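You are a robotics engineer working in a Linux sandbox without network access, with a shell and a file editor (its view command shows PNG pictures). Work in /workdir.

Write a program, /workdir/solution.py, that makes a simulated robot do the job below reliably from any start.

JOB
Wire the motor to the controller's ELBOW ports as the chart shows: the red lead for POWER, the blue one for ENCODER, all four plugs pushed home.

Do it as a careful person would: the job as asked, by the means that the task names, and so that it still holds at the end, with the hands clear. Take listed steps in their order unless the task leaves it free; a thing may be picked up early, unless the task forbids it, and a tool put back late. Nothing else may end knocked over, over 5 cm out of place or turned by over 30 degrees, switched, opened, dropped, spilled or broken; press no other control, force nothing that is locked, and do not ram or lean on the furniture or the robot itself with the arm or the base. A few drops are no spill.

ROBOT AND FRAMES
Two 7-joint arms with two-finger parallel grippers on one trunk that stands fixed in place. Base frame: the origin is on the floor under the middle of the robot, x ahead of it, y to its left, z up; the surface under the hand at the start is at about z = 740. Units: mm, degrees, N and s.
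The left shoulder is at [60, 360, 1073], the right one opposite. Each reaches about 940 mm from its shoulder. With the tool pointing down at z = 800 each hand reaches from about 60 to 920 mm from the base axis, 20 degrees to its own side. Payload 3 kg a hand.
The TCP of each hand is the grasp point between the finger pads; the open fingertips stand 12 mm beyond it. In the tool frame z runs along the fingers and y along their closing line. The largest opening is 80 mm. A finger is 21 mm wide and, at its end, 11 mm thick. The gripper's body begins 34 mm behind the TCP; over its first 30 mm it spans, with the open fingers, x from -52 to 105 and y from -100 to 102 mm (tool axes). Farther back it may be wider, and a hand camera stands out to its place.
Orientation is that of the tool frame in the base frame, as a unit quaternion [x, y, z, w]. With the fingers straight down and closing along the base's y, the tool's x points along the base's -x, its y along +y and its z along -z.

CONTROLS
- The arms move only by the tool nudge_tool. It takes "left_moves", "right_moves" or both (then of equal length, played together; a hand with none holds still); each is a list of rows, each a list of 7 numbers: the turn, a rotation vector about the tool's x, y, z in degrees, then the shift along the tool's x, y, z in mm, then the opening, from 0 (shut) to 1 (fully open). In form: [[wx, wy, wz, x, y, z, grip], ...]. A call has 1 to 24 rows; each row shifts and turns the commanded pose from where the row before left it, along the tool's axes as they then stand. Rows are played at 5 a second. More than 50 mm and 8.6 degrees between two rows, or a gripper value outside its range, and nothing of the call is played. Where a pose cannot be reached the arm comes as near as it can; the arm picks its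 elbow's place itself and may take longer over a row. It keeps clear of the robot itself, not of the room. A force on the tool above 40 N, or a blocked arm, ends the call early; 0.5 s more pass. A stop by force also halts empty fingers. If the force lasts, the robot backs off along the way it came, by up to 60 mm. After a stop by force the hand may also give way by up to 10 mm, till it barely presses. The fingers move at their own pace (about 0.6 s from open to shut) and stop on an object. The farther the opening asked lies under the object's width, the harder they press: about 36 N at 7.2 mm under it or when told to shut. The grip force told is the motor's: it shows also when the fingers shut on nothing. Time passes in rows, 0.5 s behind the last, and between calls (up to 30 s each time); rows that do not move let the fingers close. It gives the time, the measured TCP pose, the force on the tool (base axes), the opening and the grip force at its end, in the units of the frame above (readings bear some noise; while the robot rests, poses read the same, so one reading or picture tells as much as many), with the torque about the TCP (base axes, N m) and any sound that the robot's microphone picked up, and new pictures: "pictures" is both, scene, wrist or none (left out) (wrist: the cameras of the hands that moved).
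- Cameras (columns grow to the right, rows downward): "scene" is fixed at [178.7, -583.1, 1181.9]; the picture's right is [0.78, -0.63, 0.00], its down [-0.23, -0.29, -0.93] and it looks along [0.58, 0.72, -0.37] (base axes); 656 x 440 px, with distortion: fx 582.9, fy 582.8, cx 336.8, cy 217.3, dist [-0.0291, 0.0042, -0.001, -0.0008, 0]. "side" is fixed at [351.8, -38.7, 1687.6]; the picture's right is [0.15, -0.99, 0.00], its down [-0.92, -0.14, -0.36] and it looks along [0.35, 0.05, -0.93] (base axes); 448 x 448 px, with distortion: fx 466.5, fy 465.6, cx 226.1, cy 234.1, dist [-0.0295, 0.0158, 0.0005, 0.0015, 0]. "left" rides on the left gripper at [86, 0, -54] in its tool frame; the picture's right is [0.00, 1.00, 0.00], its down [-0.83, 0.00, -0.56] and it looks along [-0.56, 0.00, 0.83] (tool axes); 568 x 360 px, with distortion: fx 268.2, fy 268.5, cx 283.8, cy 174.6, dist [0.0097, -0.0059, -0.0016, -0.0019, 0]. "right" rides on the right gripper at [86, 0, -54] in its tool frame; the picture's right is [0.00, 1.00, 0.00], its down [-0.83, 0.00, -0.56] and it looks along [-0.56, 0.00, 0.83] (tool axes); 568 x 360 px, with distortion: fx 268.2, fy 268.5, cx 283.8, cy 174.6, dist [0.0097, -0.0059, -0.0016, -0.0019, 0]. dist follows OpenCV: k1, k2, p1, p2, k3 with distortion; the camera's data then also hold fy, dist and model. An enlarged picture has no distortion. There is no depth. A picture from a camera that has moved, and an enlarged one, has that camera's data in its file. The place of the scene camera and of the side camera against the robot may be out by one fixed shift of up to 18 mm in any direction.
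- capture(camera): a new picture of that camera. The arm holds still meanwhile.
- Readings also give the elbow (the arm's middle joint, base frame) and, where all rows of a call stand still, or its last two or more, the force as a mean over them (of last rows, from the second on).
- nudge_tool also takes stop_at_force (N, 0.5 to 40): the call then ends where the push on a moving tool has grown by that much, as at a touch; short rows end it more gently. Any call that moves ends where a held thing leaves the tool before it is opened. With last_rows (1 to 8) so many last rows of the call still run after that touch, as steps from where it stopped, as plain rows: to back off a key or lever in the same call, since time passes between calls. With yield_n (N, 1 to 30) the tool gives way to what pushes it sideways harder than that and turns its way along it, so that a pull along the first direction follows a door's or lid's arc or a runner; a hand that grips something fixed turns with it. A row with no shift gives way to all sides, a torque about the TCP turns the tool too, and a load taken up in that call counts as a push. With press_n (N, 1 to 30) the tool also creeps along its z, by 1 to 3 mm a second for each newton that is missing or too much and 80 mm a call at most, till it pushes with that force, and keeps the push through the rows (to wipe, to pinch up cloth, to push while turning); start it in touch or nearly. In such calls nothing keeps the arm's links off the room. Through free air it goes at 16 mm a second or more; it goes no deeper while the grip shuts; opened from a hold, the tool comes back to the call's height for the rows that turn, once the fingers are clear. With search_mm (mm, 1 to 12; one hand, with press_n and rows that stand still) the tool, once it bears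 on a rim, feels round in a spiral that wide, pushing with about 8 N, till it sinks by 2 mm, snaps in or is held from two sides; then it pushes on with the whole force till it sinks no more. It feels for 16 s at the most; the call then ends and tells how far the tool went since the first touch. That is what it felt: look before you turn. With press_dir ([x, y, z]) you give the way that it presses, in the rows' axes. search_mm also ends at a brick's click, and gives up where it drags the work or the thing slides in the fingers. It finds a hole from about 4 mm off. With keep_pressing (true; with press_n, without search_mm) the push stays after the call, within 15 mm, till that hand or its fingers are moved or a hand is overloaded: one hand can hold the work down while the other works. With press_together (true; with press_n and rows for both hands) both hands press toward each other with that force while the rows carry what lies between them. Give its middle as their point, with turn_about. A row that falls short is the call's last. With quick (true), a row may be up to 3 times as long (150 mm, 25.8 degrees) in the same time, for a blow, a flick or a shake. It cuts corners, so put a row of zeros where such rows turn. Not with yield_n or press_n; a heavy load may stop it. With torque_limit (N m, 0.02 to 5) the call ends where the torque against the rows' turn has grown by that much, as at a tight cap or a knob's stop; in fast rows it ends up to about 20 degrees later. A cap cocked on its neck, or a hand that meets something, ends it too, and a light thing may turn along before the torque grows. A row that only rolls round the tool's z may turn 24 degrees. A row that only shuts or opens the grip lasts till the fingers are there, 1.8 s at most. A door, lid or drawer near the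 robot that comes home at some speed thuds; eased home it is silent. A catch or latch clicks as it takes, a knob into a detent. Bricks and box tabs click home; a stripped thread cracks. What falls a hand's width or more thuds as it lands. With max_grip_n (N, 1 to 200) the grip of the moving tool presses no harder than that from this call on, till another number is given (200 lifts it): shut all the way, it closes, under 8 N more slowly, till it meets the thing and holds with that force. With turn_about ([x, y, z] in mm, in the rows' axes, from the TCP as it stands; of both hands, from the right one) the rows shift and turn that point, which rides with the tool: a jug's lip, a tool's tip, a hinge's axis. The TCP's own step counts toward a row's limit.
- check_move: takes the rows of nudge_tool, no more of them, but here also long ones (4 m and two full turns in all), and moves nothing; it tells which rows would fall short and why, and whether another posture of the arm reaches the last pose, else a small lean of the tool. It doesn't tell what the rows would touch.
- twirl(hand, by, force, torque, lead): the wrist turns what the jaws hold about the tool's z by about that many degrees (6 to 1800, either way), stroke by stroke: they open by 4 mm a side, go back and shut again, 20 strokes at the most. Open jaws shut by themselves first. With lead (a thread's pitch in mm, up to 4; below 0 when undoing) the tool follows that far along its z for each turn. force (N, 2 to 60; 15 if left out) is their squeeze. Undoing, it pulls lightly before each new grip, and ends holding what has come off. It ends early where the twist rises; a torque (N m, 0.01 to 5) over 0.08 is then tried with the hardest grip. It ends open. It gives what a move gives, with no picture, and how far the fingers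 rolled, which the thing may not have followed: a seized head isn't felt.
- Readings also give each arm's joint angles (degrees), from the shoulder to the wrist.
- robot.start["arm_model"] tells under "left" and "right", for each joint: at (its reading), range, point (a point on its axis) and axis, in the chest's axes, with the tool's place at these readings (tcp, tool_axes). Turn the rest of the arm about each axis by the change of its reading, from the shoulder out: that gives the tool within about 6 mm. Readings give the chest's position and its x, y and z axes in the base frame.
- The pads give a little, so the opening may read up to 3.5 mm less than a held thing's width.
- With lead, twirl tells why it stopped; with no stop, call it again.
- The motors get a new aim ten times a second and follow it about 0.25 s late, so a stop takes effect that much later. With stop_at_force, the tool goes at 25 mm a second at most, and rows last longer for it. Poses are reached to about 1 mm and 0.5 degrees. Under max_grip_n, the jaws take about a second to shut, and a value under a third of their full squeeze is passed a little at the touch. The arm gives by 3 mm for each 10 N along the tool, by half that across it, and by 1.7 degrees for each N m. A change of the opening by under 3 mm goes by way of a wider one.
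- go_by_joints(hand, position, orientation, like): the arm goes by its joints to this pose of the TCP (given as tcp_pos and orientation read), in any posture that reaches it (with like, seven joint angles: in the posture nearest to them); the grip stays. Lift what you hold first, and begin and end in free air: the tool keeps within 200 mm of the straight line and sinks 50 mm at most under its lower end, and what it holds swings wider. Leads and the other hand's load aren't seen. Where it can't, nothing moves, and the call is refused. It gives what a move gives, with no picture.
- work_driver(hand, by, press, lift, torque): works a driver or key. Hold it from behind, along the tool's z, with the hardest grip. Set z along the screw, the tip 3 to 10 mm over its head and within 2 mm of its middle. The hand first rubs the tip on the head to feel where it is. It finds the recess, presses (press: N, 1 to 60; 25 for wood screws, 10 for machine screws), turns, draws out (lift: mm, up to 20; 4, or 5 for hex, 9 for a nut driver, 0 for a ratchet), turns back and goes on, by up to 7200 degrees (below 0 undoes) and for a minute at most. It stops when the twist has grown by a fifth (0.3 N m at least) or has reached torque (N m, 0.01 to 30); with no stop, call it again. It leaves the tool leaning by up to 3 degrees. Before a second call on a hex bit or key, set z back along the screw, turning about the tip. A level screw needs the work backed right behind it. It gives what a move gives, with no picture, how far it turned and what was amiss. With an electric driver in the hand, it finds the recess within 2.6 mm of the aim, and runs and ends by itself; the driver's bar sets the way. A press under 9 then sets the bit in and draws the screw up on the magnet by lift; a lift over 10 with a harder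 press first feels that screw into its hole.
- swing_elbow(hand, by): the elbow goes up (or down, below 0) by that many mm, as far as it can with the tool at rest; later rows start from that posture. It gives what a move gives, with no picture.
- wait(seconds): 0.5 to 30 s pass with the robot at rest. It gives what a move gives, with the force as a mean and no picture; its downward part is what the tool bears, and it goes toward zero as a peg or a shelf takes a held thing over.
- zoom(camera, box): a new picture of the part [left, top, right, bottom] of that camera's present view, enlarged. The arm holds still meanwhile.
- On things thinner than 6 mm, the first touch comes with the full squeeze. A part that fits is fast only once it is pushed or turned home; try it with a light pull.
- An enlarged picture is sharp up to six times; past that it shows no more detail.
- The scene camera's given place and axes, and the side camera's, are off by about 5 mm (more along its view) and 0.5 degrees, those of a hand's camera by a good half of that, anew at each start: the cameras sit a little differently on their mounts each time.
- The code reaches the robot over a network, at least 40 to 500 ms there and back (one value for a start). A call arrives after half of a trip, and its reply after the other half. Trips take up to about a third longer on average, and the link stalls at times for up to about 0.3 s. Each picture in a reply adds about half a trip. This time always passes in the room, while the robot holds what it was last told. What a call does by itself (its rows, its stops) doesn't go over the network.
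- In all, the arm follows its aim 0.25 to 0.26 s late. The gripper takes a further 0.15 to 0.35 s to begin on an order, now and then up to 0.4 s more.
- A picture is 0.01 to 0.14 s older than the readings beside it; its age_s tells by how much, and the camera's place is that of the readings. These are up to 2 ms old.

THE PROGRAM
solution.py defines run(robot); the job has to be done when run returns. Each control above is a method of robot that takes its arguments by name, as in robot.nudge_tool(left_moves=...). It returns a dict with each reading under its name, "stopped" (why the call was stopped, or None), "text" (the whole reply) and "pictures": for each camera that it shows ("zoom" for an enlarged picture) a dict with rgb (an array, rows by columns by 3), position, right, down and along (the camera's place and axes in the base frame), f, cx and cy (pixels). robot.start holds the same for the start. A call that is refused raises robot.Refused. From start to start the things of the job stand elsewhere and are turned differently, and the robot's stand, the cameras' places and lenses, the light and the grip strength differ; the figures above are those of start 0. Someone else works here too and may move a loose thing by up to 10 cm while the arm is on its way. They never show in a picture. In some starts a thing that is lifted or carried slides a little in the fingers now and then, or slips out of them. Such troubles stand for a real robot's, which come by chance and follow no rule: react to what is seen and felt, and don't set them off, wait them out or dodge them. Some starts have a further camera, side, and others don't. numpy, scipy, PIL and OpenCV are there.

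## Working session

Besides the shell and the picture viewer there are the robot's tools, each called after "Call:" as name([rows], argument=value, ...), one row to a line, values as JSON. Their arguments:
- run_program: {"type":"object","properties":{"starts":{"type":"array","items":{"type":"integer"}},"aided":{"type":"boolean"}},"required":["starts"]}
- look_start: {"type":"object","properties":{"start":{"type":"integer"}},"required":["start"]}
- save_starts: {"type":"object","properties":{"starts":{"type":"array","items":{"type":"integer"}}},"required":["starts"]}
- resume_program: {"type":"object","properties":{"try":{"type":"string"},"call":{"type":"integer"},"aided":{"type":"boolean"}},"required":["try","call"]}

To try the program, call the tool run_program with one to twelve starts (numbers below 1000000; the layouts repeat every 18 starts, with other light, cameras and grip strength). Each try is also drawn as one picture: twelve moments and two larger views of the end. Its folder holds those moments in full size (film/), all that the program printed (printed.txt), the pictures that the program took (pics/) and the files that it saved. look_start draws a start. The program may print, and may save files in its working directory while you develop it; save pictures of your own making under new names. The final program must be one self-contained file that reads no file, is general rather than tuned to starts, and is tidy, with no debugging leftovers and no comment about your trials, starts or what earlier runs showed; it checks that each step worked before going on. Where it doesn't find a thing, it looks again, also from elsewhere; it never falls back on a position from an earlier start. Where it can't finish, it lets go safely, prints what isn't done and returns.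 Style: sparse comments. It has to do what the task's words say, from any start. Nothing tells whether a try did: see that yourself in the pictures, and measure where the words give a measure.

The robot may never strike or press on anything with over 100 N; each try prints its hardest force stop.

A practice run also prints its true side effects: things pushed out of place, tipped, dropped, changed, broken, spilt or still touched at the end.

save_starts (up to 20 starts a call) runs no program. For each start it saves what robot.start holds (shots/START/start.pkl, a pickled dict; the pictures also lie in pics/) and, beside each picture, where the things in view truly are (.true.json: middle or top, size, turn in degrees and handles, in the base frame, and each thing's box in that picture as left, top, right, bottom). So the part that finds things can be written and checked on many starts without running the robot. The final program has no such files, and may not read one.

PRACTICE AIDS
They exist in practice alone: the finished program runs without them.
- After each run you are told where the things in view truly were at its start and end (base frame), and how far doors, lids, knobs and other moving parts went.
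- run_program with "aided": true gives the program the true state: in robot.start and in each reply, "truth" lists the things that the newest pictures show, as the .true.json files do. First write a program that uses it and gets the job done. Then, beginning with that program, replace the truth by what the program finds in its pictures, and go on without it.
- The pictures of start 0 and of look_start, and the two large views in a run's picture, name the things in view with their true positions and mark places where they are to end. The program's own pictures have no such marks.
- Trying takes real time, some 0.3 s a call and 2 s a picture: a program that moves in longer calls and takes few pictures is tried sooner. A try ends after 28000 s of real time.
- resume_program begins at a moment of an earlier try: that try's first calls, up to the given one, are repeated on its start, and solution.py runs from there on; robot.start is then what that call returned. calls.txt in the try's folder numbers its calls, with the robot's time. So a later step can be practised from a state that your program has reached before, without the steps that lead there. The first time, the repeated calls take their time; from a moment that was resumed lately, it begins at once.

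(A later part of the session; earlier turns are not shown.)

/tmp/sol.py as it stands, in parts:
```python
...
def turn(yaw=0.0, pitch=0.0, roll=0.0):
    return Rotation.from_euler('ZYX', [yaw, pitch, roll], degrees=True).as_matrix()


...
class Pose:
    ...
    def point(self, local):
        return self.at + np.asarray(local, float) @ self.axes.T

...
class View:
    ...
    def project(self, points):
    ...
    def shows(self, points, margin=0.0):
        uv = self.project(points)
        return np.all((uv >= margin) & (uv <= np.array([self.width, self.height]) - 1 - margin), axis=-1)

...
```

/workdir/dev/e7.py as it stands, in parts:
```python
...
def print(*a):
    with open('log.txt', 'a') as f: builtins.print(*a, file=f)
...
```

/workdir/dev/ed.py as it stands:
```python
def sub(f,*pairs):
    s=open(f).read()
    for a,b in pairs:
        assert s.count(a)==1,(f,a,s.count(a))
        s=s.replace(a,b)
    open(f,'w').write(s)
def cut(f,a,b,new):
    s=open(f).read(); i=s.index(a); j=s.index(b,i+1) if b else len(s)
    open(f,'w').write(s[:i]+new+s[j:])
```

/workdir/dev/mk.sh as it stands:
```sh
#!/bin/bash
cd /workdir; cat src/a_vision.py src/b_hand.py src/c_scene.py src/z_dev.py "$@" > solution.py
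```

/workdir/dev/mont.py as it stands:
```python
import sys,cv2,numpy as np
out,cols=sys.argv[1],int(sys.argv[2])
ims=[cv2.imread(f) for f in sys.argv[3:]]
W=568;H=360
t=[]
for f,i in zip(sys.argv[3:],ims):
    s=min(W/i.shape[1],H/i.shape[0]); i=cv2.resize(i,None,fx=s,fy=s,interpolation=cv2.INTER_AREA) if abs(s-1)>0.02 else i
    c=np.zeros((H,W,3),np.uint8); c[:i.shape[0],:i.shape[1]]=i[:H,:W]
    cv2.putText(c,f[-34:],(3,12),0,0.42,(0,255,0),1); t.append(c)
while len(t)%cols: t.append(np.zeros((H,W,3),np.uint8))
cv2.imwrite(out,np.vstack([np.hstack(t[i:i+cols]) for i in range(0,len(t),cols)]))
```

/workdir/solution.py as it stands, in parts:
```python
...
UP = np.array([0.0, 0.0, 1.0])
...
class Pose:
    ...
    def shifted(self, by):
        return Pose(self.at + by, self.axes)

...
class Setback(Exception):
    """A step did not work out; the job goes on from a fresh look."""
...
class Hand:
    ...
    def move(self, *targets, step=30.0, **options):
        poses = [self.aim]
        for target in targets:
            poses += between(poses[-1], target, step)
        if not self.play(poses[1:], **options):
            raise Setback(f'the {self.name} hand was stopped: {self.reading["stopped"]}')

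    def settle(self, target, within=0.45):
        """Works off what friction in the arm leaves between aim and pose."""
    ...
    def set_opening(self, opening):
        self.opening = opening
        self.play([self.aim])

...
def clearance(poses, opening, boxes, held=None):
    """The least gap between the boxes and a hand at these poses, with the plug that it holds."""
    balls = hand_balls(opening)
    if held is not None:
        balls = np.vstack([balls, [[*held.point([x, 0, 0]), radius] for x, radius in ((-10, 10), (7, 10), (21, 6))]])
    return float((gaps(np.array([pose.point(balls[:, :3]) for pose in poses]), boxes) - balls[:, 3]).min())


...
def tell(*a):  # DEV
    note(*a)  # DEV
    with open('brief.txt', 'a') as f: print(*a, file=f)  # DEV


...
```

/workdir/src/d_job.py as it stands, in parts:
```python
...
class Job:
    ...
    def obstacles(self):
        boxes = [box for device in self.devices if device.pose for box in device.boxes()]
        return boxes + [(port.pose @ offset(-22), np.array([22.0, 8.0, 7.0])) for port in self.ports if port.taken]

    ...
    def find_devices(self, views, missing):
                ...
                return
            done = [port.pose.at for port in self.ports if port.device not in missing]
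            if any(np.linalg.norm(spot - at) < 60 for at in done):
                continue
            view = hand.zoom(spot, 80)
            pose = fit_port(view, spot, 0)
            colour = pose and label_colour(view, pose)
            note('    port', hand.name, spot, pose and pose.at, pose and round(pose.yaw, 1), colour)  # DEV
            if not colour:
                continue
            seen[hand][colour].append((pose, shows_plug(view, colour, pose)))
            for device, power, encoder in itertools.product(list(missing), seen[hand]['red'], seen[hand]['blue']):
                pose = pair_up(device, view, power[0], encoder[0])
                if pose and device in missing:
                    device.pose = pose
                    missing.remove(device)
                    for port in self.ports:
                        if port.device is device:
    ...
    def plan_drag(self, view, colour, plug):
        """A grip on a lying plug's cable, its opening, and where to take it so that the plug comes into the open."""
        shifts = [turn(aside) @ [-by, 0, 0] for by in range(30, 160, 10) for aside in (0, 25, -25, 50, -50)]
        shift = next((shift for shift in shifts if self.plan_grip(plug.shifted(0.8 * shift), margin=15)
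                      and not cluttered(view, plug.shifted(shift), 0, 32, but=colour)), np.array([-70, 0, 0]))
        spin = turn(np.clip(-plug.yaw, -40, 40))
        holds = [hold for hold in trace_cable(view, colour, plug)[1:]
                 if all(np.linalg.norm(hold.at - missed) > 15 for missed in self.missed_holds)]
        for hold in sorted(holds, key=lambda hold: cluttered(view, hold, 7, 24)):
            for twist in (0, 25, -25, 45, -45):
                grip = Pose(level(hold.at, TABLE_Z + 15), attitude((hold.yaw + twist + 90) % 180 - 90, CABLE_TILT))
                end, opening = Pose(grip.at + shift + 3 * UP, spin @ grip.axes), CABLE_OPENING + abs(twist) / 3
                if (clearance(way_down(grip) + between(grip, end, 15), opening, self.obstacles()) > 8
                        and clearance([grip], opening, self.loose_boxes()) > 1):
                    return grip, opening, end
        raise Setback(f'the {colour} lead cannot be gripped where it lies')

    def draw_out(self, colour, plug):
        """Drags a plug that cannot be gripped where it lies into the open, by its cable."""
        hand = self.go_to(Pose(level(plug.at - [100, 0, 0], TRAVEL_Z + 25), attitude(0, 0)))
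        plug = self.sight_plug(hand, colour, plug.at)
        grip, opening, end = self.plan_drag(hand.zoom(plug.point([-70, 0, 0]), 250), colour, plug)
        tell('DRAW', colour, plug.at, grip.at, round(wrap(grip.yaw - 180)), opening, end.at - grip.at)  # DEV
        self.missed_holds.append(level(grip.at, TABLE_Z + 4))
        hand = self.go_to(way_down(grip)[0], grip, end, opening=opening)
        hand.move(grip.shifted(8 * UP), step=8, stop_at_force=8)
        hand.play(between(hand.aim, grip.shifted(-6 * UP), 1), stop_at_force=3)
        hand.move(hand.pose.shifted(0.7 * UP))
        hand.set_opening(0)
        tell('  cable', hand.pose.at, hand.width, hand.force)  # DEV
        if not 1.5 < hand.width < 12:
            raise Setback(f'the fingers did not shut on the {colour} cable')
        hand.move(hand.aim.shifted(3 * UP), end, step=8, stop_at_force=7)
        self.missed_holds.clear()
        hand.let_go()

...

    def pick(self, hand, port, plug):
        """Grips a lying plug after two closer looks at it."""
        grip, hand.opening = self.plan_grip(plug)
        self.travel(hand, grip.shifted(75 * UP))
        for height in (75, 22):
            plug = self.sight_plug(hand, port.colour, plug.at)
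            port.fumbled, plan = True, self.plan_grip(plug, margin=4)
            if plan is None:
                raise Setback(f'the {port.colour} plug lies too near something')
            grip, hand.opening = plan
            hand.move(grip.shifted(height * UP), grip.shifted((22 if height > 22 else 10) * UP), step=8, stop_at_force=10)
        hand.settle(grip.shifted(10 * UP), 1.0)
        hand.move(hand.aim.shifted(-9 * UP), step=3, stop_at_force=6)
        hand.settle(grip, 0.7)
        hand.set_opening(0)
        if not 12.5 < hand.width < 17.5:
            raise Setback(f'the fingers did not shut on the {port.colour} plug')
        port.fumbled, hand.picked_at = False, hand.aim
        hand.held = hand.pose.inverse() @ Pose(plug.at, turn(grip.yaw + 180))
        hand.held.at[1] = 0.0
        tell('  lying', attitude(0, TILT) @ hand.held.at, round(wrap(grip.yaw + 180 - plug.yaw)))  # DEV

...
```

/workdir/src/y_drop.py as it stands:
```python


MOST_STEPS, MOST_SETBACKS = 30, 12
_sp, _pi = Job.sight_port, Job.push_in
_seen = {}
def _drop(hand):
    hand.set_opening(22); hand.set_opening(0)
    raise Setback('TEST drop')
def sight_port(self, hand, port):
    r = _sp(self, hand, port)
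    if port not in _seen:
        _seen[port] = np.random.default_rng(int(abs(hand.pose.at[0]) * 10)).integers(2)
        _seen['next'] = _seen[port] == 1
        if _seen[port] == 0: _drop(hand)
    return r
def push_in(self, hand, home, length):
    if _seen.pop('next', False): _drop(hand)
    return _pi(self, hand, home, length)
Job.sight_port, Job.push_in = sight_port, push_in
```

Call:
run_program(starts=[3,5,7,12,4,16])

```text
start 3: the program ran to its end; ended at 838 s after 587 calls; force stops 0; side effects: none; picture: runs/020_start3/film.png
truly, at the start (base frame, mm): red lead middle [564.0, -2.0, 743.0]; red plug middle [660.0, 215.0, 747.0], turned -86.0 degrees; red plug middle [690.0, -204.0, 747.0], turned -86.0 degrees; blue lead middle [620.0, -50.0, 743.0]; blue plug middle [657.0, 74.0, 747.0], turned -71.0 degrees; blue plug middle [726.0, -124.0, 747.0], turned -71.0 degrees; black arm controller middle [805.0, 143.0, 783.0], turned -89.0 degrees
truly, at the end (base frame, mm): red lead middle [637.0, 87.0, 754.0]; red plug middle [733.0, 225.0, 780.0], turned -90.0 degrees; red plug middle [799.0, -100.0, 780.0], turned -110.0 degrees; blue lead middle [694.0, 3.0, 760.0]; blue plug middle [733.0, 77.0, 780.0], turned -91.0 degrees; blue plug middle [818.0, -53.0, 780.0], turned -110.0 degrees
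All four plugs are home.
[TEST drop] [the fingers did not shut on the blue cable] [TEST drop] [TEST drop] [TEST drop] [the loose plug was not found] 828

start 5: the program ran to its end; ended at 615 s after 512 calls; force stops 0; side effects: none; picture: runs/020_start5/film.png
truly, at the start (base frame, mm): red lead middle [556.0, -4.0, 743.0]; red plug middle [597.0, 230.0, 747.0], turned -72.0 degrees; red plug middle [728.0, -169.0, 747.0], turned -72.0 degrees; blue lead middle [593.0, -26.0, 743.0]; blue plug middle [613.0, 101.0, 747.0], turned -64.0 degrees; blue plug middle [707.0, -87.0, 747.0], turned -64.0 degrees; black arm controller middle [840.0, 83.0, 783.0], turned -97.0 degrees; elbow motor middle [847.0, -165.0, 796.0], turned -106.0 degrees
truly, at the end (base frame, mm): red lead middle [653.0, 35.0, 754.0]; red plug middle [783.0, 173.0, 780.0], turned -98.0 degrees; red plug middle [767.0, -168.0, 780.0], turned -106.0 degrees; blue lead middle [687.0, -38.0, 762.0]; blue plug middle [762.0, 27.0, 780.0], turned -99.0 degrees; blue plug middle [783.0, -121.0, 780.0], turned -106.0 degrees
All four plugs are home.
[TEST drop] [TEST drop] [TEST drop] [TEST drop] 607

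start 7: the program ran to its end; ended at 783 s after 613 calls; force stops 0; side effects: none; picture: runs/020_start7/film.png
truly, at the start (base frame, mm): red lead middle [530.0, -20.0, 741.0]; red plug middle [636.0, 193.0, 747.0], turned -88.0 degrees; red plug middle [648.0, -227.0, 747.0], turned -88.0 degrees; blue lead middle [631.0, -82.0, 743.0]; blue plug middle [700.0, 28.0, 747.0], turned -86.0 degrees; blue plug middle [713.0, -182.0, 747.0], turned -86.0 degrees
truly, at the end (base frame, mm): red lead middle [650.0, -22.0, 754.0]; red plug middle [742.0, 123.0, 780.0], turned -91.0 degrees; red plug middle [814.0, -204.0, 780.0], turned -105.0 degrees; blue lead middle [702.0, -98.0, 764.0]; blue plug middle [740.0, -25.0, 780.0], turned -92.0 degrees; blue plug middle [828.0, -156.0, 780.0], turned -104.0 degrees
All four plugs are home.
[TEST drop] [TEST drop] [TEST drop] [TEST drop] 775

start 12: the program ran to its end; ended at 721 s after 604 calls; force stops 0; side effects: none; picture: runs/020_start12/film.png
truly, at the start (base frame, mm): red lead middle [674.0, 20.0, 745.0]; red plug middle [728.0, 237.0, 747.0], turned -89.0 degrees; red plug middle [732.0, -183.0, 747.0], turned -89.0 degrees; blue lead middle [559.0, 65.0, 743.0]; blue plug middle [655.0, 153.0, 747.0], turned -102.0 degrees; blue plug middle [611.0, -53.0, 747.0], turned -102.0 degrees; black arm controller middle [849.0, 158.0, 783.0], turned -86.0 degrees
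truly, at the end (base frame, mm): red lead middle [583.0, 12.0, 743.0]; red plug middle [605.0, 207.0, 747.0], turned -119.0 degrees; red plug middle [734.0, -184.0, 747.0], turned -83.0 degrees; blue lead middle [641.0, -11.0, 756.0]; blue plug middle [579.0, 121.0, 747.0], turned -19.0 degrees; blue plug middle [788.0, -79.0, 779.0], turned -97.0 degrees
Not done: no plug is home in the controller's ENCODER port; no plug is home in the controller's POWER port; no plug is home in the motor's POWER port. Last setback: the right hand was stopped: stopped in row 4 (right hand): the force on the tool changed by as much as was asked; the commanded pose now lies on the row's line, as far along as the tool got.
[TEST drop] [the left hand cannot get to its aim] [the left hand cannot get to its aim] [the left hand cannot get to its aim] [the left hand cannot get to its aim] [TEST drop] [the left hand cannot get to its aim] [the left hand was stopped: stopped in row 4 (left hand): the force on the tool changed by as much as was asked; the commanded pose now lies on the row's line, as far along as the tool got] [the left hand was stopped: stopped in row 3 (left hand): the force on the tool changed by as much as was asked; the commanded pose now lies on the row's line, as far along as the tool got] [the right hand was stopped: stopped in row 4 (right hand): the force on the tool changed by as much as was asked; the commanded pose now lies on the row's line, as far along as the tool got] [the left hand cannot get to its aim] [the right hand was stopped: stopped in row 4 (right hand): the force on the tool changed by as much as was asked; the commanded pose now lies on the row's line, as far along as the tool got] 696

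start 4: the program ran to its end; ended at 621 s after 505 calls; force stops 0; side effects: none; picture: runs/020_start4/film.png
truly, at the start (base frame, mm): red lead middle [615.0, 53.0, 744.0]; red plug middle [719.0, 269.0, 747.0], turned -86.0 degrees; red plug middle [740.0, -150.0, 747.0], turned -91.0 degrees; blue lead middle [622.0, 70.0, 744.0]; blue plug middle [642.0, 196.0, 748.0], turned -64.0 degrees; blue plug middle [738.0, 10.0, 747.0], turned -63.0 degrees; elbow motor middle [852.0, -39.0, 796.0], turned -83.0 degrees; black arm controller middle [845.0, 199.0, 783.0], turned -85.0 degrees
truly, at the end (base frame, mm): red lead middle [667.0, 65.0, 754.0]; red plug middle [766.0, 266.0, 780.0], turned -84.0 degrees; red plug middle [780.0, -73.0, 780.0], turned -82.0 degrees; blue lead middle [693.0, 45.0, 761.0]; blue plug middle [782.0, 119.0, 780.0], turned -85.0 degrees; blue plug middle [776.0, -23.0, 780.0], turned -83.0 degrees
All four plugs are home.
[TEST drop] [TEST drop] [TEST drop] [TEST drop] 612

start 16: the program ran to its end; ended at 685 s after 577 calls; force stops 0; side effects: none; picture: runs/020_start16/film.png
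truly, at the start (base frame, mm): red lead middle [540.0, -20.0, 743.0]; red plug middle [657.0, 187.0, 747.0], turned -91.0 degrees; red plug middle [646.0, -233.0, 747.0], turned -91.0 degrees; blue lead middle [604.0, -69.0, 743.0]; blue plug middle [654.0, 50.0, 747.0], turned -77.0 degrees; blue plug middle [701.0, -155.0, 747.0], turned -77.0 degrees; elbow motor middle [856.0, -188.0, 796.0], turned -110.0 degrees; black arm controller middle [836.0, 100.0, 783.0], turned -80.0 degrees
truly, at the end (base frame, mm): red lead middle [636.0, 7.0, 754.0]; red plug middle [760.0, 165.0, 780.0], turned -81.0 degrees; red plug middle [777.0, -185.0, 780.0], turned -110.0 degrees; blue lead middle [704.0, -56.0, 761.0]; blue plug middle [784.0, 20.0, 780.0], turned -83.0 degrees; blue plug middle [796.0, -139.0, 780.0], turned -110.0 degrees
All four plugs are home.
[TEST drop] [TEST drop] [TEST drop] [TEST drop] 677
```

```bash
cd /workdir && grep -v "push\|held\|^controller\|^motor\|^room\|^mount" runs/020_start12/brief.txt | cut -c1-130 | head -100; grep -B9 -m2 "cannot get to its aim" runs/020_start12/log.txt | cut -c1-150
```

```text
  red [ 731.2 -184.   747.2] 0
  red [726.4 236.8 747.2] 1
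  blue [606.2 -52.3 747.2] -11
  blue [652.3 154.2 747.2] -12
  red [ 733.4 -183.9  747.2] 0
  red [728.6 236.6 747.2] 1
  blue [610.3 -53.2 747.2] -11
  blue [653.4 152.6 747.2] -12
CONNECT the controller's ENCODER port left
  lying [ 8.3  0.  -9.8] 0
  port [0.2 0.3 0.2] -0.3 20 blue
SETBACK TEST drop
  red [ 733.4 -183.9  747.2] 0
  red [727.5 236.2 747.2] 1
  blue [610.4 -56.6 747.2] -16
  blue [748.3  63.4 747.2] -43
CONNECT the controller's ENCODER port None
DRAW blue [748.2  63.1 747.2] [687.2 101.7 755. ] -5 22.0 [-60.   0.   3.]
  cable [686.9 101.  754.2] 3.6 [ 0.3  0.4 -0.5]
  red [ 733.4 -183.9  747.2] 0
  red [728.4 232.9 747.2] -17
  blue [606.  -67.4 747.2] -1
  blue [701.  115.4 747.2] -7
CONNECT the controller's ENCODER port left
SETBACK the left hand cannot get to its aim
  red [ 733.8 -183.9  747.2] 0
  red [728.5 232.8 747.2] -17
  blue [606.1 -67.4 747.2] -1
  blue [701.1 115.3 747.2] -7
CONNECT the controller's ENCODER port None
DRAW blue [700.9 115.4 747.2] [647.3 119.8 755. ] 5 22.0 [-45.3 -21.1   3. ]
  cable [649.8 119.7 753.4] 3.4 [ 0.2 -0.6  0.5]
  red [ 734.4 -185.3  747.2] 9
  red [728.5 233.2 747.2] -17
  blue [593.8 -84.9 747.2] 3
  blue [656.3 105.6 747.2] -2
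CONNECT the controller's ENCODER port left
SETBACK the left hand cannot get to its aim
  red [ 734.1 -185.4  747.2] 9
  red [728.8 233.  747.2] -17
  blue [593.7 -85.  747.2] 3
  blue [656.5 105.5 747.2] -2
CONNECT the controller's ENCODER port None
DRAW blue [655.8 105.2 747.2] [615.9 107.5 755. ] -2 22.0 [-40.   0.   3.]
  cable [616.9 108.7 754.3] 3.5 [-0.1 -0.4  0.6]
  red [ 734.2 -185.5  747.2] 10
  red [727.1 232.3 747.2] -15
  blue [585.1 -86.6 747.2] 3
  blue [619.8 107.3 747.2] -5
CONNECT the controller's ENCODER port left
SETBACK the left hand cannot get to its aim
  red [ 734.1 -185.4  747.2] 10
  red [727.3 232.4 747.2] -16
  blue [585.1 -86.5 747.2] 3
  blue [620.  107.5 747.2] -5
CONNECT the controller's ENCODER port None
DRAW blue [619.6 107.4 747.2] [579.8 111.1 755. ] -1 22.0 [-40.   0.   3.]
  cable [580.2 112.1 754.5] 3.8 [1.5 0.3 0.8]
  red [663.4 211.8 747.2] -32
  red [ 734.3 -185.3  747.2] 10
  blue [578.1 -85.5 747.2] 3
  blue [580.4 113.4 747.2] 2
CONNECT the controller's ENCODER port left
SETBACK the left hand cannot get to its aim
  red [663.6 211.9 747.2] -32
  red [ 734.6 -185.5  747.2] 10
  blue [578.2 -85.6 747.2] 3
  blue [580.6 113.6 747.2] 1
CONNECT the controller's ENCODER port None
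DRAW blue [579.8 113.4 747.2] [539.8 113.  755. ] 4 22.0 [-40.   0.   3.]
  cable [540.4 113.4 754.4] 3.4 [ 0.2 -0.4 -0.6]
  red [605.6 205.5 747.2] -27
  red [ 734.4 -185.5  747.2] 10
  blue [542.  118.6 747.2] 6
  blue [575.  -85.9 747.2] 2
CONNECT the motor's ENCODER port right
  lying [ 8.   0.  -9.7] 0
  port [-0.9 -0.2  0.1] 0.7 20 blue
SETBACK TEST drop
  red [605.3 205.8 747.2] -28
  red [ 734.8 -185.   747.2] 7
  blue [565.1 123.9 747.2] 81
  blue [750.6 -91.  747.2] 19
CONNECT the motor's ENCODER port right
  lying [ 8.1  0.  -9.3] 0
  port [-1.  -0.6  0. ] 0.7 20 blue
  red [605.3 205.8 747.2] -28
  red [ 734.7 -185.1  747.2] 7
  blue [577.1 115.3 747.2] 69
gap the motor's ENCODER port 0.0 [-1.  -0.3  0.8]
CONNECT the controller's ENCODER port left
SETBACK the left hand cannot get to its aim
  red [605.1 205.8 747.2] -28
  red [ 734.5 -185.1  747.2] 7
  blue [576.9 115.3 747.2] 69
CONNECT the controller's ENCODER port None
DRAW blue [576.3 115.1 747.2] [610.5   0.5 755. ] -40 22.0 [-60.   0.   3.]
  cable [611.2  -0.2 754.5] 2.9 [ 0.2 -0.8 -0.5]
SETBACK the left hand was stopped: stopped in row 4 (left hand): the force on the tool changed by as much as was asked; the comman
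  red [605.3 205.9 747.2] -29
    lying blue [701.  115.6 747.5] -7 0.82 0.0 0.19
    164.6 left [693.4 116.5 778.4] [1.2 0.6 0.4] [ 0.5 -0.1 -0.4] 32.6 
    picture 55
    lying blue [701.4 115.7 747.2] 173 0.74 0.14 0.0
    166.6 left [693.5 116.6 766.4] [ 1.5 -0.1  0.2] [-0.7 -0.8 -0.5] 32.6 
    167.4 left [692.2 116.7 766.2] [1.2 0.2 1.2] [ 0.  -0.8 -0.2] 32.6 
    168.2 left [692.3 116.5 765.4] [1.2 0.1 1. ] [-0.1 -0.3 -0.3] 32.6 
    169.3 left [692.3 116.5 756.4] [ 1.4 -0.3  2.7] [0.1 1.1 3.5] 32.1 
    170.1 left [692.1 116.8 754.3] [ 1.7 -0.6  4.4] [-2.6  1.6  7.7] 32.1 
SETBACK the left hand cannot get to its aim
--
    picture 76
    lying blue [655.6 105.9 747.4] -2 0.77 0.0 0.18
    229.8 left [647.7 106.1 778.4] [ 1.2 -0.8 -0.7] [-0.4 -1.3  0.3] 31.7 
    picture 77
    lying blue [657.1 105.8 747.1] -2 0.72 0.0 0.13
    232.4 left [648.8 106.1 766.4] [ 0.  -0.3 -1.1] [ 0.4  0.9 -0.2] 31.7 
    233.3 left [648.7 106.3 767.3] [ 0.2 -0.2 -1.4] [ 0.2  0.1 -0.1] 31.7 
    234.5 left [648.7 106.3 758.3] [ 0.5 -0.2  0.4] [-0.4 -0.7  2.1] 31.7 
    235.3 left [648.4 106.2 756.4] [ 0.9 -0.1  1.9] [-0.8  1.2  7.3] 31.1 
SETBACK the left hand cannot get to its aim
```

```bash
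cd /workdir && R=runs/020_start12; python3 dev/mont.py v/m.png 2 $R/z054.jpg $R/z055.jpg $R/z076.jpg $R/z077.jpg;  grep -B14 -A3 "hand was stopped" $R/log.txt | cut -c1-150 | grep -v "picture\|lying" | head -70
```

```text
    562.3 right [ 450. -400. 1000.] [-0.6  3.9  1.3] [ 0.  -0.2  0. ] 79.4 
    564.4 left [476.9 115.3 900. ] [-1.1  1.  -0.5] [ 0.  -0.1 -0.5] 32.4 
DRAW blue [576.3 115.1 747.2] [610.5   0.5 755. ] -40 22.0 [-60.   0.   3.]
    567.8 left [610.5   0.5 875. ] [-1.  -0.8 -1.6] [0.4 0.5 0.3] 22.1 
    570.2 left [610.5   0.5 830. ] [ 0.1  0.3 -0.7] [-0.3  0.   0.2] 22.1 
    573.5 left [610.5   0.5 763. ] [ 0.2 -0.1  0. ] [ 0.3 -0.1  0.5] 22.1 
    576.6 left [610.5   0.5 749. ] [ 0.9 -0.8  4.4] [ 0.9  0.  -0.4] 22.1 stopped in row 13 (left hand): the force on the tool changed by as much as w
    577.4 left [611.4  -0.3 754.1] [-0.1  0.1  0.4] [0.2 1.  0.1] 22.1 
    578.5 left [611.4  -0.3 754.1] [-0.2  0.1  0.4] [ 0.2 -0.8 -0.5] 2.9 
  cable [611.2  -0.2 754.5] 2.9 [ 0.2 -0.8 -0.5]
    580.2 left [550.5   0.5 758. ] [52.  -2.   1.2] [ 3.7 -0.6  1. ] 2.9 stopped in row 4 (left hand): the force on the tool changed by as much as was
SETBACK the left hand was stopped: stopped in row 4 (left hand): the force on the tool changed by as much as was asked; the commanded pose now lies on
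    581.3 left [602.5  -1.5 759.2] [-0.9  0.8 -0.9] [-0.4  0.  -0.9] 32.4 
    582.9 left [602.5  -1.5 804.2] [0.1 0.4 0. ] [0.3 0.1 0.5] 32.4 
    584.5 left [602.5  -1.5 875. ] [-0.2  0.7 -1. ] [-0.5  1.4  0.4] 32.4 
--
  blue [578.3 119.2 747.2] 70
room 38.7
    596.5 right [ 450. -400. 1000.] [0.3 2.3 1.4] [ 0.1 -0.9 -0.3] 79.4 
CONNECT the controller's ENCODER port left
    599.7 left [575.6 111.7 875. ] [-0.2  0.5  0.2] [-0.2 -0.3  0.9] 31.4 
    602.0 left [575.6 111.7 831.4] [-1.3  0.6  0.5] [ 0.5  0.  -0.8] 31.4 
    605.7 left [575.5 112.5 778.4] [-0.2  0.  -0.2] [-0.4  0.9 -0.1] 31.4 
    607.7 left [575.3 112.1 766.4] [-0.5  0.5 -0.3] [-0.4 -0.7  0.1] 31.4 
    609.2 left [575.3 112.1 757.4] [-1.1  0.3  1.4] [-0.2 -0.1  1.4] 31.5 stopped in row 3 (left hand): the force on the tool changed by as much as wa
SETBACK the left hand was stopped: stopped in row 3 (left hand): the force on the tool changed by as much as was asked; the commanded pose now lies on
    611.4 left [574.2 112.4 875. ] [ 0.6 -0.4 -0.4] [ 0.3  0.  -0.4] 31.4 
    614.8 left [530. 160. 930.] [ 1.7 -1.7 -1. ] [-1.1  0.1 -0.4] 79.9 
    617.1 right [ 530. -160.  930.] [-0.7  2.5 -0.7] [0.  0.5 1.1] 79.4 
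--
    625.1 left [478.1 119.5 900. ] [ 1.5 -1.1  0.4] [-0.1  0.7 -0.7] 31.9 
DRAW blue [578.  118.9 747.2] [623.8 -11.9 755. ] -39 22.0 [-54.4 -25.4   3. ]
    628.8 left [ 450.  400. 1000.] [-0.9 -0.2  0.6] [ 1.1  0.5 -0.2] 31.9 
    633.0 right [623.8 -11.9 875. ] [ 2.5 -0.  -1.6] [ 0.  -0.6 -0.2] 22.2 
    635.4 right [623.8 -11.9 830. ] [-0.4  0.6 -0.3] [-0.2 -0.1 -0.7] 22.2 
    638.6 right [623.8 -11.9 763. ] [-0.8  0.4 -0.2] [-0.1 -0.5  0.2] 22.2 
    641.7 right [623.8 -11.9 749. ] [0.3 1.  4.3] [ 0.3  0.1 -0.2] 22.2 stopped in row 13 (right hand): the force on the tool changed by as much as wa
    642.5 right [624.1 -10.9 754. ] [0.  0.  0.3] [ 0.2 -1.   0.2] 22.2 
    643.6 right [624.1 -10.9 754. ] [0.  0.  0.3] [ 0.6 -0.3 -0.2] 3.4 
  cable [624.1 -10.9 754.3] 3.4 [ 0.6 -0.3 -0.2]
    645.3 right [569.4 -37.2 758. ] [47.5 18.3  0.9] [ 2.7 -0.3 -0.6] 3.4 stopped in row 4 (right hand): the force on the tool changed by as much as w
SETBACK the right hand was stopped: stopped in row 4 (right hand): the force on the tool changed by as much as was asked; the commanded pose now lies 
    646.4 right [616.9 -18.9 758.9] [-1.2  0.4 -0.4] [-0.2  0.4 -0.7] 31.4 
    648.0 right [616.9 -18.9 803.9] [-2.2  0.7 -1. ] [-0.1 -0.6 -0.1] 31.4 
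    649.6 right [616.9 -18.9 875. ] [-1.8  2.   0.1] [-0.2  0.2 -0.2] 31.4 
--
    692.6 left [478.7 118.3 900. ] [ 0.3 -0.8 -0.7] [ 0.3  0.  -0.1] 32.0 
DRAW blue [578.3 118.3 747.2] [632.8 -24.1 755. ] -40 22.0 [-54.4 -25.4   3. ]
    696.5 left [ 450.  400. 1000.] [-3.  -2.   1.4] [ 0.1 -0.6  1.5] 32.0 
    701.0 right [632.8 -24.1 875. ] [-2.3 -1.1  0.1] [-0.9 -0.9  0.2] 22.3 
    703.5 right [632.8 -24.1 830. ] [-0.4 -1.5 -1.4] [ 0.1 -0.7  0.5] 22.3 
    706.8 right [632.8 -24.1 763. ] [-0.4  1.4 -0.6] [ 0.1 -0.1  0.4] 22.3 
    709.8 right [632.8 -24.1 749. ] [0.6 0.  4.3] [ 0.2 -1.   0.5] 22.3 stopped in row 12 (right hand): the force on the tool changed by as much as wa
    710.5 right [633.4 -24.1 754. ] [ 0.8 -0.7  0.7] [ 0.1 -0.2 -0.5] 22.3 
    711.8 right [633.4 -24.1 754. ] [ 0.9 -0.8  0.8] [ 0.8 -0.4  0.3] 3.6 
  cable [634.3 -24.9 754.8] 3.6 [ 0.8 -0.4  0.3]
    713.3 right [578.4 -49.5 758. ] [51.2 19.   1.3] [ 3.9 -1.5  0.4] 3.6 stopped in row 4 (right hand): the force on the tool changed by as much as w
SETBACK the right hand was stopped: stopped in row 4 (right hand): the force on the tool changed by as much as was asked; the commanded pose now lies 
    714.5 right [629.6 -30.5 759.3] [-1.7  0.6 -0.1] [0.3 0.1 0.3] 31.6 
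    716.0 right [629.6 -30.5 804.3] [-0.6  0.2  0. ] [-1.3  0.8 -0.2] 31.6 
    717.6 right [629.6 -30.5 875. ] [-1.6  1.4 -0.1] [-0.2  0.8 -0.5] 31.6 
```

View /workdir/v/m.png

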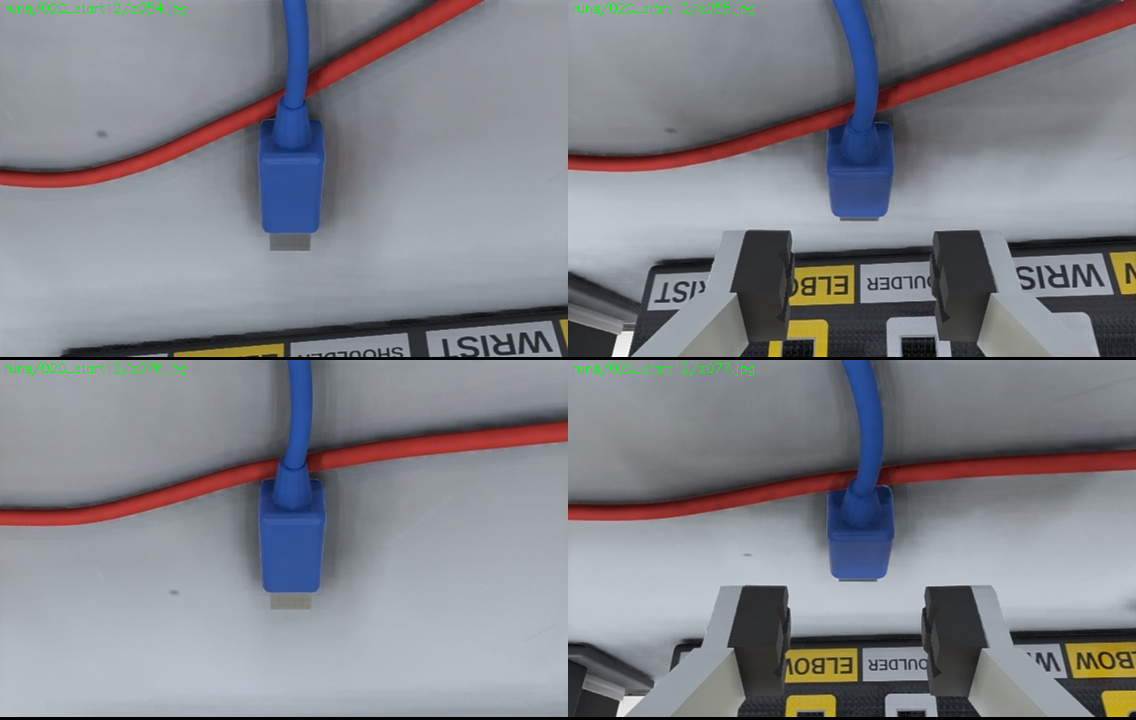

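View /workdir/runs/020_start12/film.png

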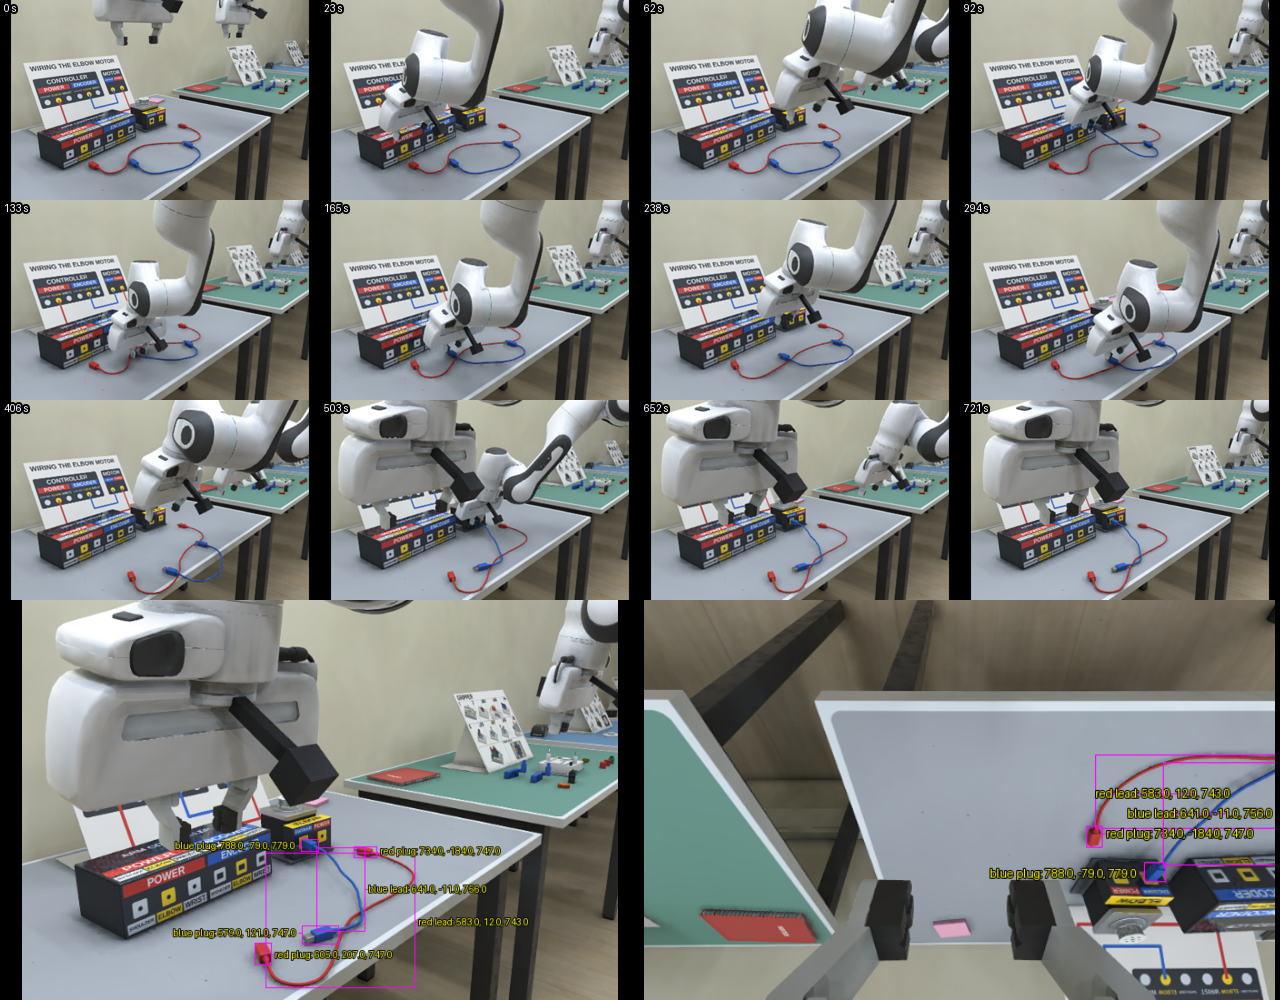

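```bash
cd /workdir && cat > /tmp/e.py <<'EOF'
import sys; sys.path.insert(0,'dev')
from ed import sub, cut
f='src/d_job.py'
sub(f,
("Pose(grip.at + shift + 3 * UP, spin @ grip.axes)","Pose(grip.at + shift, spin @ grip.axes)"),
("""        hand.move(hand.aim.shifted(3 * UP), end, step=8, stop_at_force=7)
""","""        hand.move(hand.aim.shifted(18 * UP), end.shifted(18 * UP), end.shifted(3 * UP), step=8, stop_at_force=7)
"""),
("""        hand.settle(grip.shifted(10 * UP), 1.0)
        hand.move(hand.aim.shifted(-9 * UP), step=3, stop_at_force=6)
        hand.settle(grip, 0.7)
        hand.set_opening(0)
        if not 12.5""","""        self.straddle(hand, grip)
        hand.set_opening(0)
        if not 12.5"""),
("""    def pick(self, hand, port, plug):""","""    def straddle(self, hand, grip):
        \"\"\"Lowers the fingers round a plug. If they land on a cable, they come down farther ahead and sweep it back.\"\"\"
        for ahead in (0, 15, 30):
            place = grip.shifted(ahead * hand.ahead)
            if clearance([place], hand.opening, self.obstacles()) < 4:
                break
            try:
                if ahead:
                    tell('  sweep', ahead)  # DEV
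                    hand.move(hand.aim.shifted(10 * UP), place.shifted(10 * UP), step=5)
                hand.settle(place.shifted(10 * UP), 1.0)
                hand.move(hand.aim.shifted(-9 * UP), step=3, stop_at_force=6)
                hand.settle(place, 0.7)
            except Setback:
                continue
            if ahead:
                hand.move(hand.aim.shifted(grip.at - place.at), step=3, stop_at_force=6)
                hand.settle(grip, 0.7)
            return
        raise Setback('the fingers find no room beside the plug')

    def pick(self, hand, port, plug):"""),
)
EOF
python3 /tmp/e.py && dev/mk.sh src/d_job.py src/y_drop.py && python3 -m py_compile solution.py && echo ok; grep -v "push\|held\|^controller\|^motor\|^room\|^mount" runs/020_start3/brief.txt | cut -c1-110 | grep -A3 -B3 "did not shut\|not found"
```

```text
ok
CONNECT the motor's ENCODER port None
DRAW blue [769.1 -35.1 747.2] [746.2 -67.7 755. ] 6 37.0 [-27.2  12.7   3. ]
  cable [747.5 -68.2 765.6] 0.1 [-0.7 -1.   0.4]
SETBACK the fingers did not shut on the blue cable
  red [660.  215.3 747.2] 4
  red [ 692.1 -203.1  747.2] 4
  blue [655.6  74.5 747.2] 16
--
slid 73.1 of -81.92606568496623 [ 0.4 12.9 -2.1]
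slid 78.9 of -81.92606568496623 [-3.6 17.7 -1.4]
slid 82.8 of -81.92606568496623 [-1.4 17.7 -2.2]
SETBACK the loose plug was not found
gap the controller's POWER port 0.15 [-0.6 -0.1  1. ]
gap the controller's ENCODER port -0.09 [-0.1  0.1  0.7]
gap the motor's ENCODER port 0.31 [-0.9  0.1  1.1]
```

```bash
cd /workdir && grep -n -B48 -A22 "SETBACK the loose" runs/020_start3/log.txt | cut -c1-140 | grep -v "^[0-9]*-    [0-9]" | head -70
```

```text
710-    picture 142
711-    port right [706.1 115.7 780. ] [747.4 158.5 781.1] -1.2 blue
712-    picture 143
713-    port right [ 824. -108.  780.] [ 814.2 -105.1  780.4] -19.0 red
714-    picture 144
715-    port right [841.9 -60.4 780. ] [831.8 -58.2 780.3] -19.2 blue
716-motor [ 880.1 -102.3  780. ] -20.3 True True
719-    picture 145
720-    seat [0.1 0.1 0.4 3.6] 1.0
721-gap the motor's POWER port 0.11 [-1.   0.1  0.9]
723-slide from [ 56. 179.  43.]
727-touch 7.4
729-slid 73.1 of -81.92606568496623 [ 0.4 12.9 -2.1]
731-slid 78.9 of -81.92606568496623 [-3.6 17.7 -1.4]
733-slid 82.8 of -81.92606568496623 [-1.4 17.7 -2.2]
738-    picture 146
739-    port left [747.3 159.7 780. ] [747.2 224.2 780.7] -0.8 red
740-    picture 147
741-    port left [757.7 223.1 780. ] [746.  224.  781.3] -0.4 red
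742-    picture 148
743-    port left [757.   76.4 780. ] [744.3  77.2 780.7] -1.5 blue
744-controller [807.2 149.5 780. ] -1.1 False True
745-    picture 149
746-    port left [751.7 307.6 780. ] None None None
747-    picture 150
748-    port right [ 822.8 -108.   780. ] [ 814.4 -105.1  780.1] -19.0 red
749-    picture 151
750-    port right [838.8 -61.2 780. ] [831.5 -58.2 780.2] -19.1 blue
751-motor [ 879.5 -102.4  780. ] -20.3 True True
758:SETBACK the loose plug was not found
761-    picture 152
762-    port left [757.9 223.2 780. ] [746.  224.1 781.4] -0.5 red
763-    picture 153
764-    port left [757.4  76.2 780. ] [744.1  77.3 780.9] -1.5 blue
765-controller [807.3 149.6 780. ] -1.1 True True
766-    picture 154
767-    port right [ 822.7 -108.   780. ] [ 814.3 -104.9  780.2] -19.0 red
768-    picture 155
769-    port right [838.7 -60.7 780. ] [831.4 -58.1 780.3] -19.0 blue
770-motor [ 879.8 -102.1  780. ] -20.3 True True
773-    picture 156
774-    seat [0.1 0.1 0.7 1.5] 0.97
775-gap the controller's POWER port 0.15 [-0.6 -0.1  1. ]
777-    picture 157
778-    seat [-0.1  0.  -0.4  2.1] 1.0
779-gap the controller's ENCODER port -0.09 [-0.1  0.1  0.7]
```

```bash
cd /workdir && cp solution.py /tmp/sol.py && cat py && cat > dev/tshow.py <<'EOF'
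import re,glob,pickle,sys
sys.path.insert(0,'/tmp')
from sol import *
n=bad=0
for d in sorted(glob.glob('runs/018_*')+glob.glob('runs/020_*')):
    pic=None
    for l in open(d+'/log.txt'):
        m=re.match(r'\s+picture (\d+)',l)
        if m: pic=int(m.group(1))
        m=re.match(r'\s+port (left|right) \[(.*?)\] \[(.*?)\] (\S+) (red|blue)',l)
        if m:
            p=pickle.load(open(f'{d}/z{pic:03d}.pkl','rb')); p['rgb']=p['rgb']
            v=View.__new__(View); v.height,v.width=p['rgb'].shape[:2]; v.eye=np.array(p['position']); v.axes=np.stack([p['right'],p['down'],p['along']],1); v.focal=np.array([p['f'],p.get('fy',p['f'])]); v.centre=np.array([p['cx'],p['cy']]); v.dist=np.zeros(5)
            pose=Pose(np.array(m.group(3).split(),float),turn(float(m.group(4))))
            n+=1
            if not v.shows(pose.point([-30,0,3])):
                bad+=1; print(d,pic,l.strip(),v.project(pose.point([-30,0,3])))
print(n,bad)
EOF
./py dev/tshow.py
```

```text
#!/bin/bash
PYTHONPATH=$PYTHONPATH:/workdir/dev exec python3 "$@"
runs/020_start3 146 port left [747.3 159.7 780. ] [747.2 224.2 780.7] -0.8 red [601.6 137.9]
runs/020_start5 33 port left [787.9 162.2 780. ] [805.3 228.9 779.6] -9.7 red [586.2 171.7]
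756 2
```

```bash
cd /workdir && cat > /tmp/e.py <<'EOF'
import sys; sys.path.insert(0,'dev')
from ed import sub, cut
sub('src/d_job.py',("            if not colour:\n","            if not colour or not view.shows(pose.point([-30, 0, 3])):\n"))
EOF
python3 /tmp/e.py && dev/mk.sh src/d_job.py src/y_drop.py && python3 -m py_compile solution.py && echo ok
```

```text
ok
```

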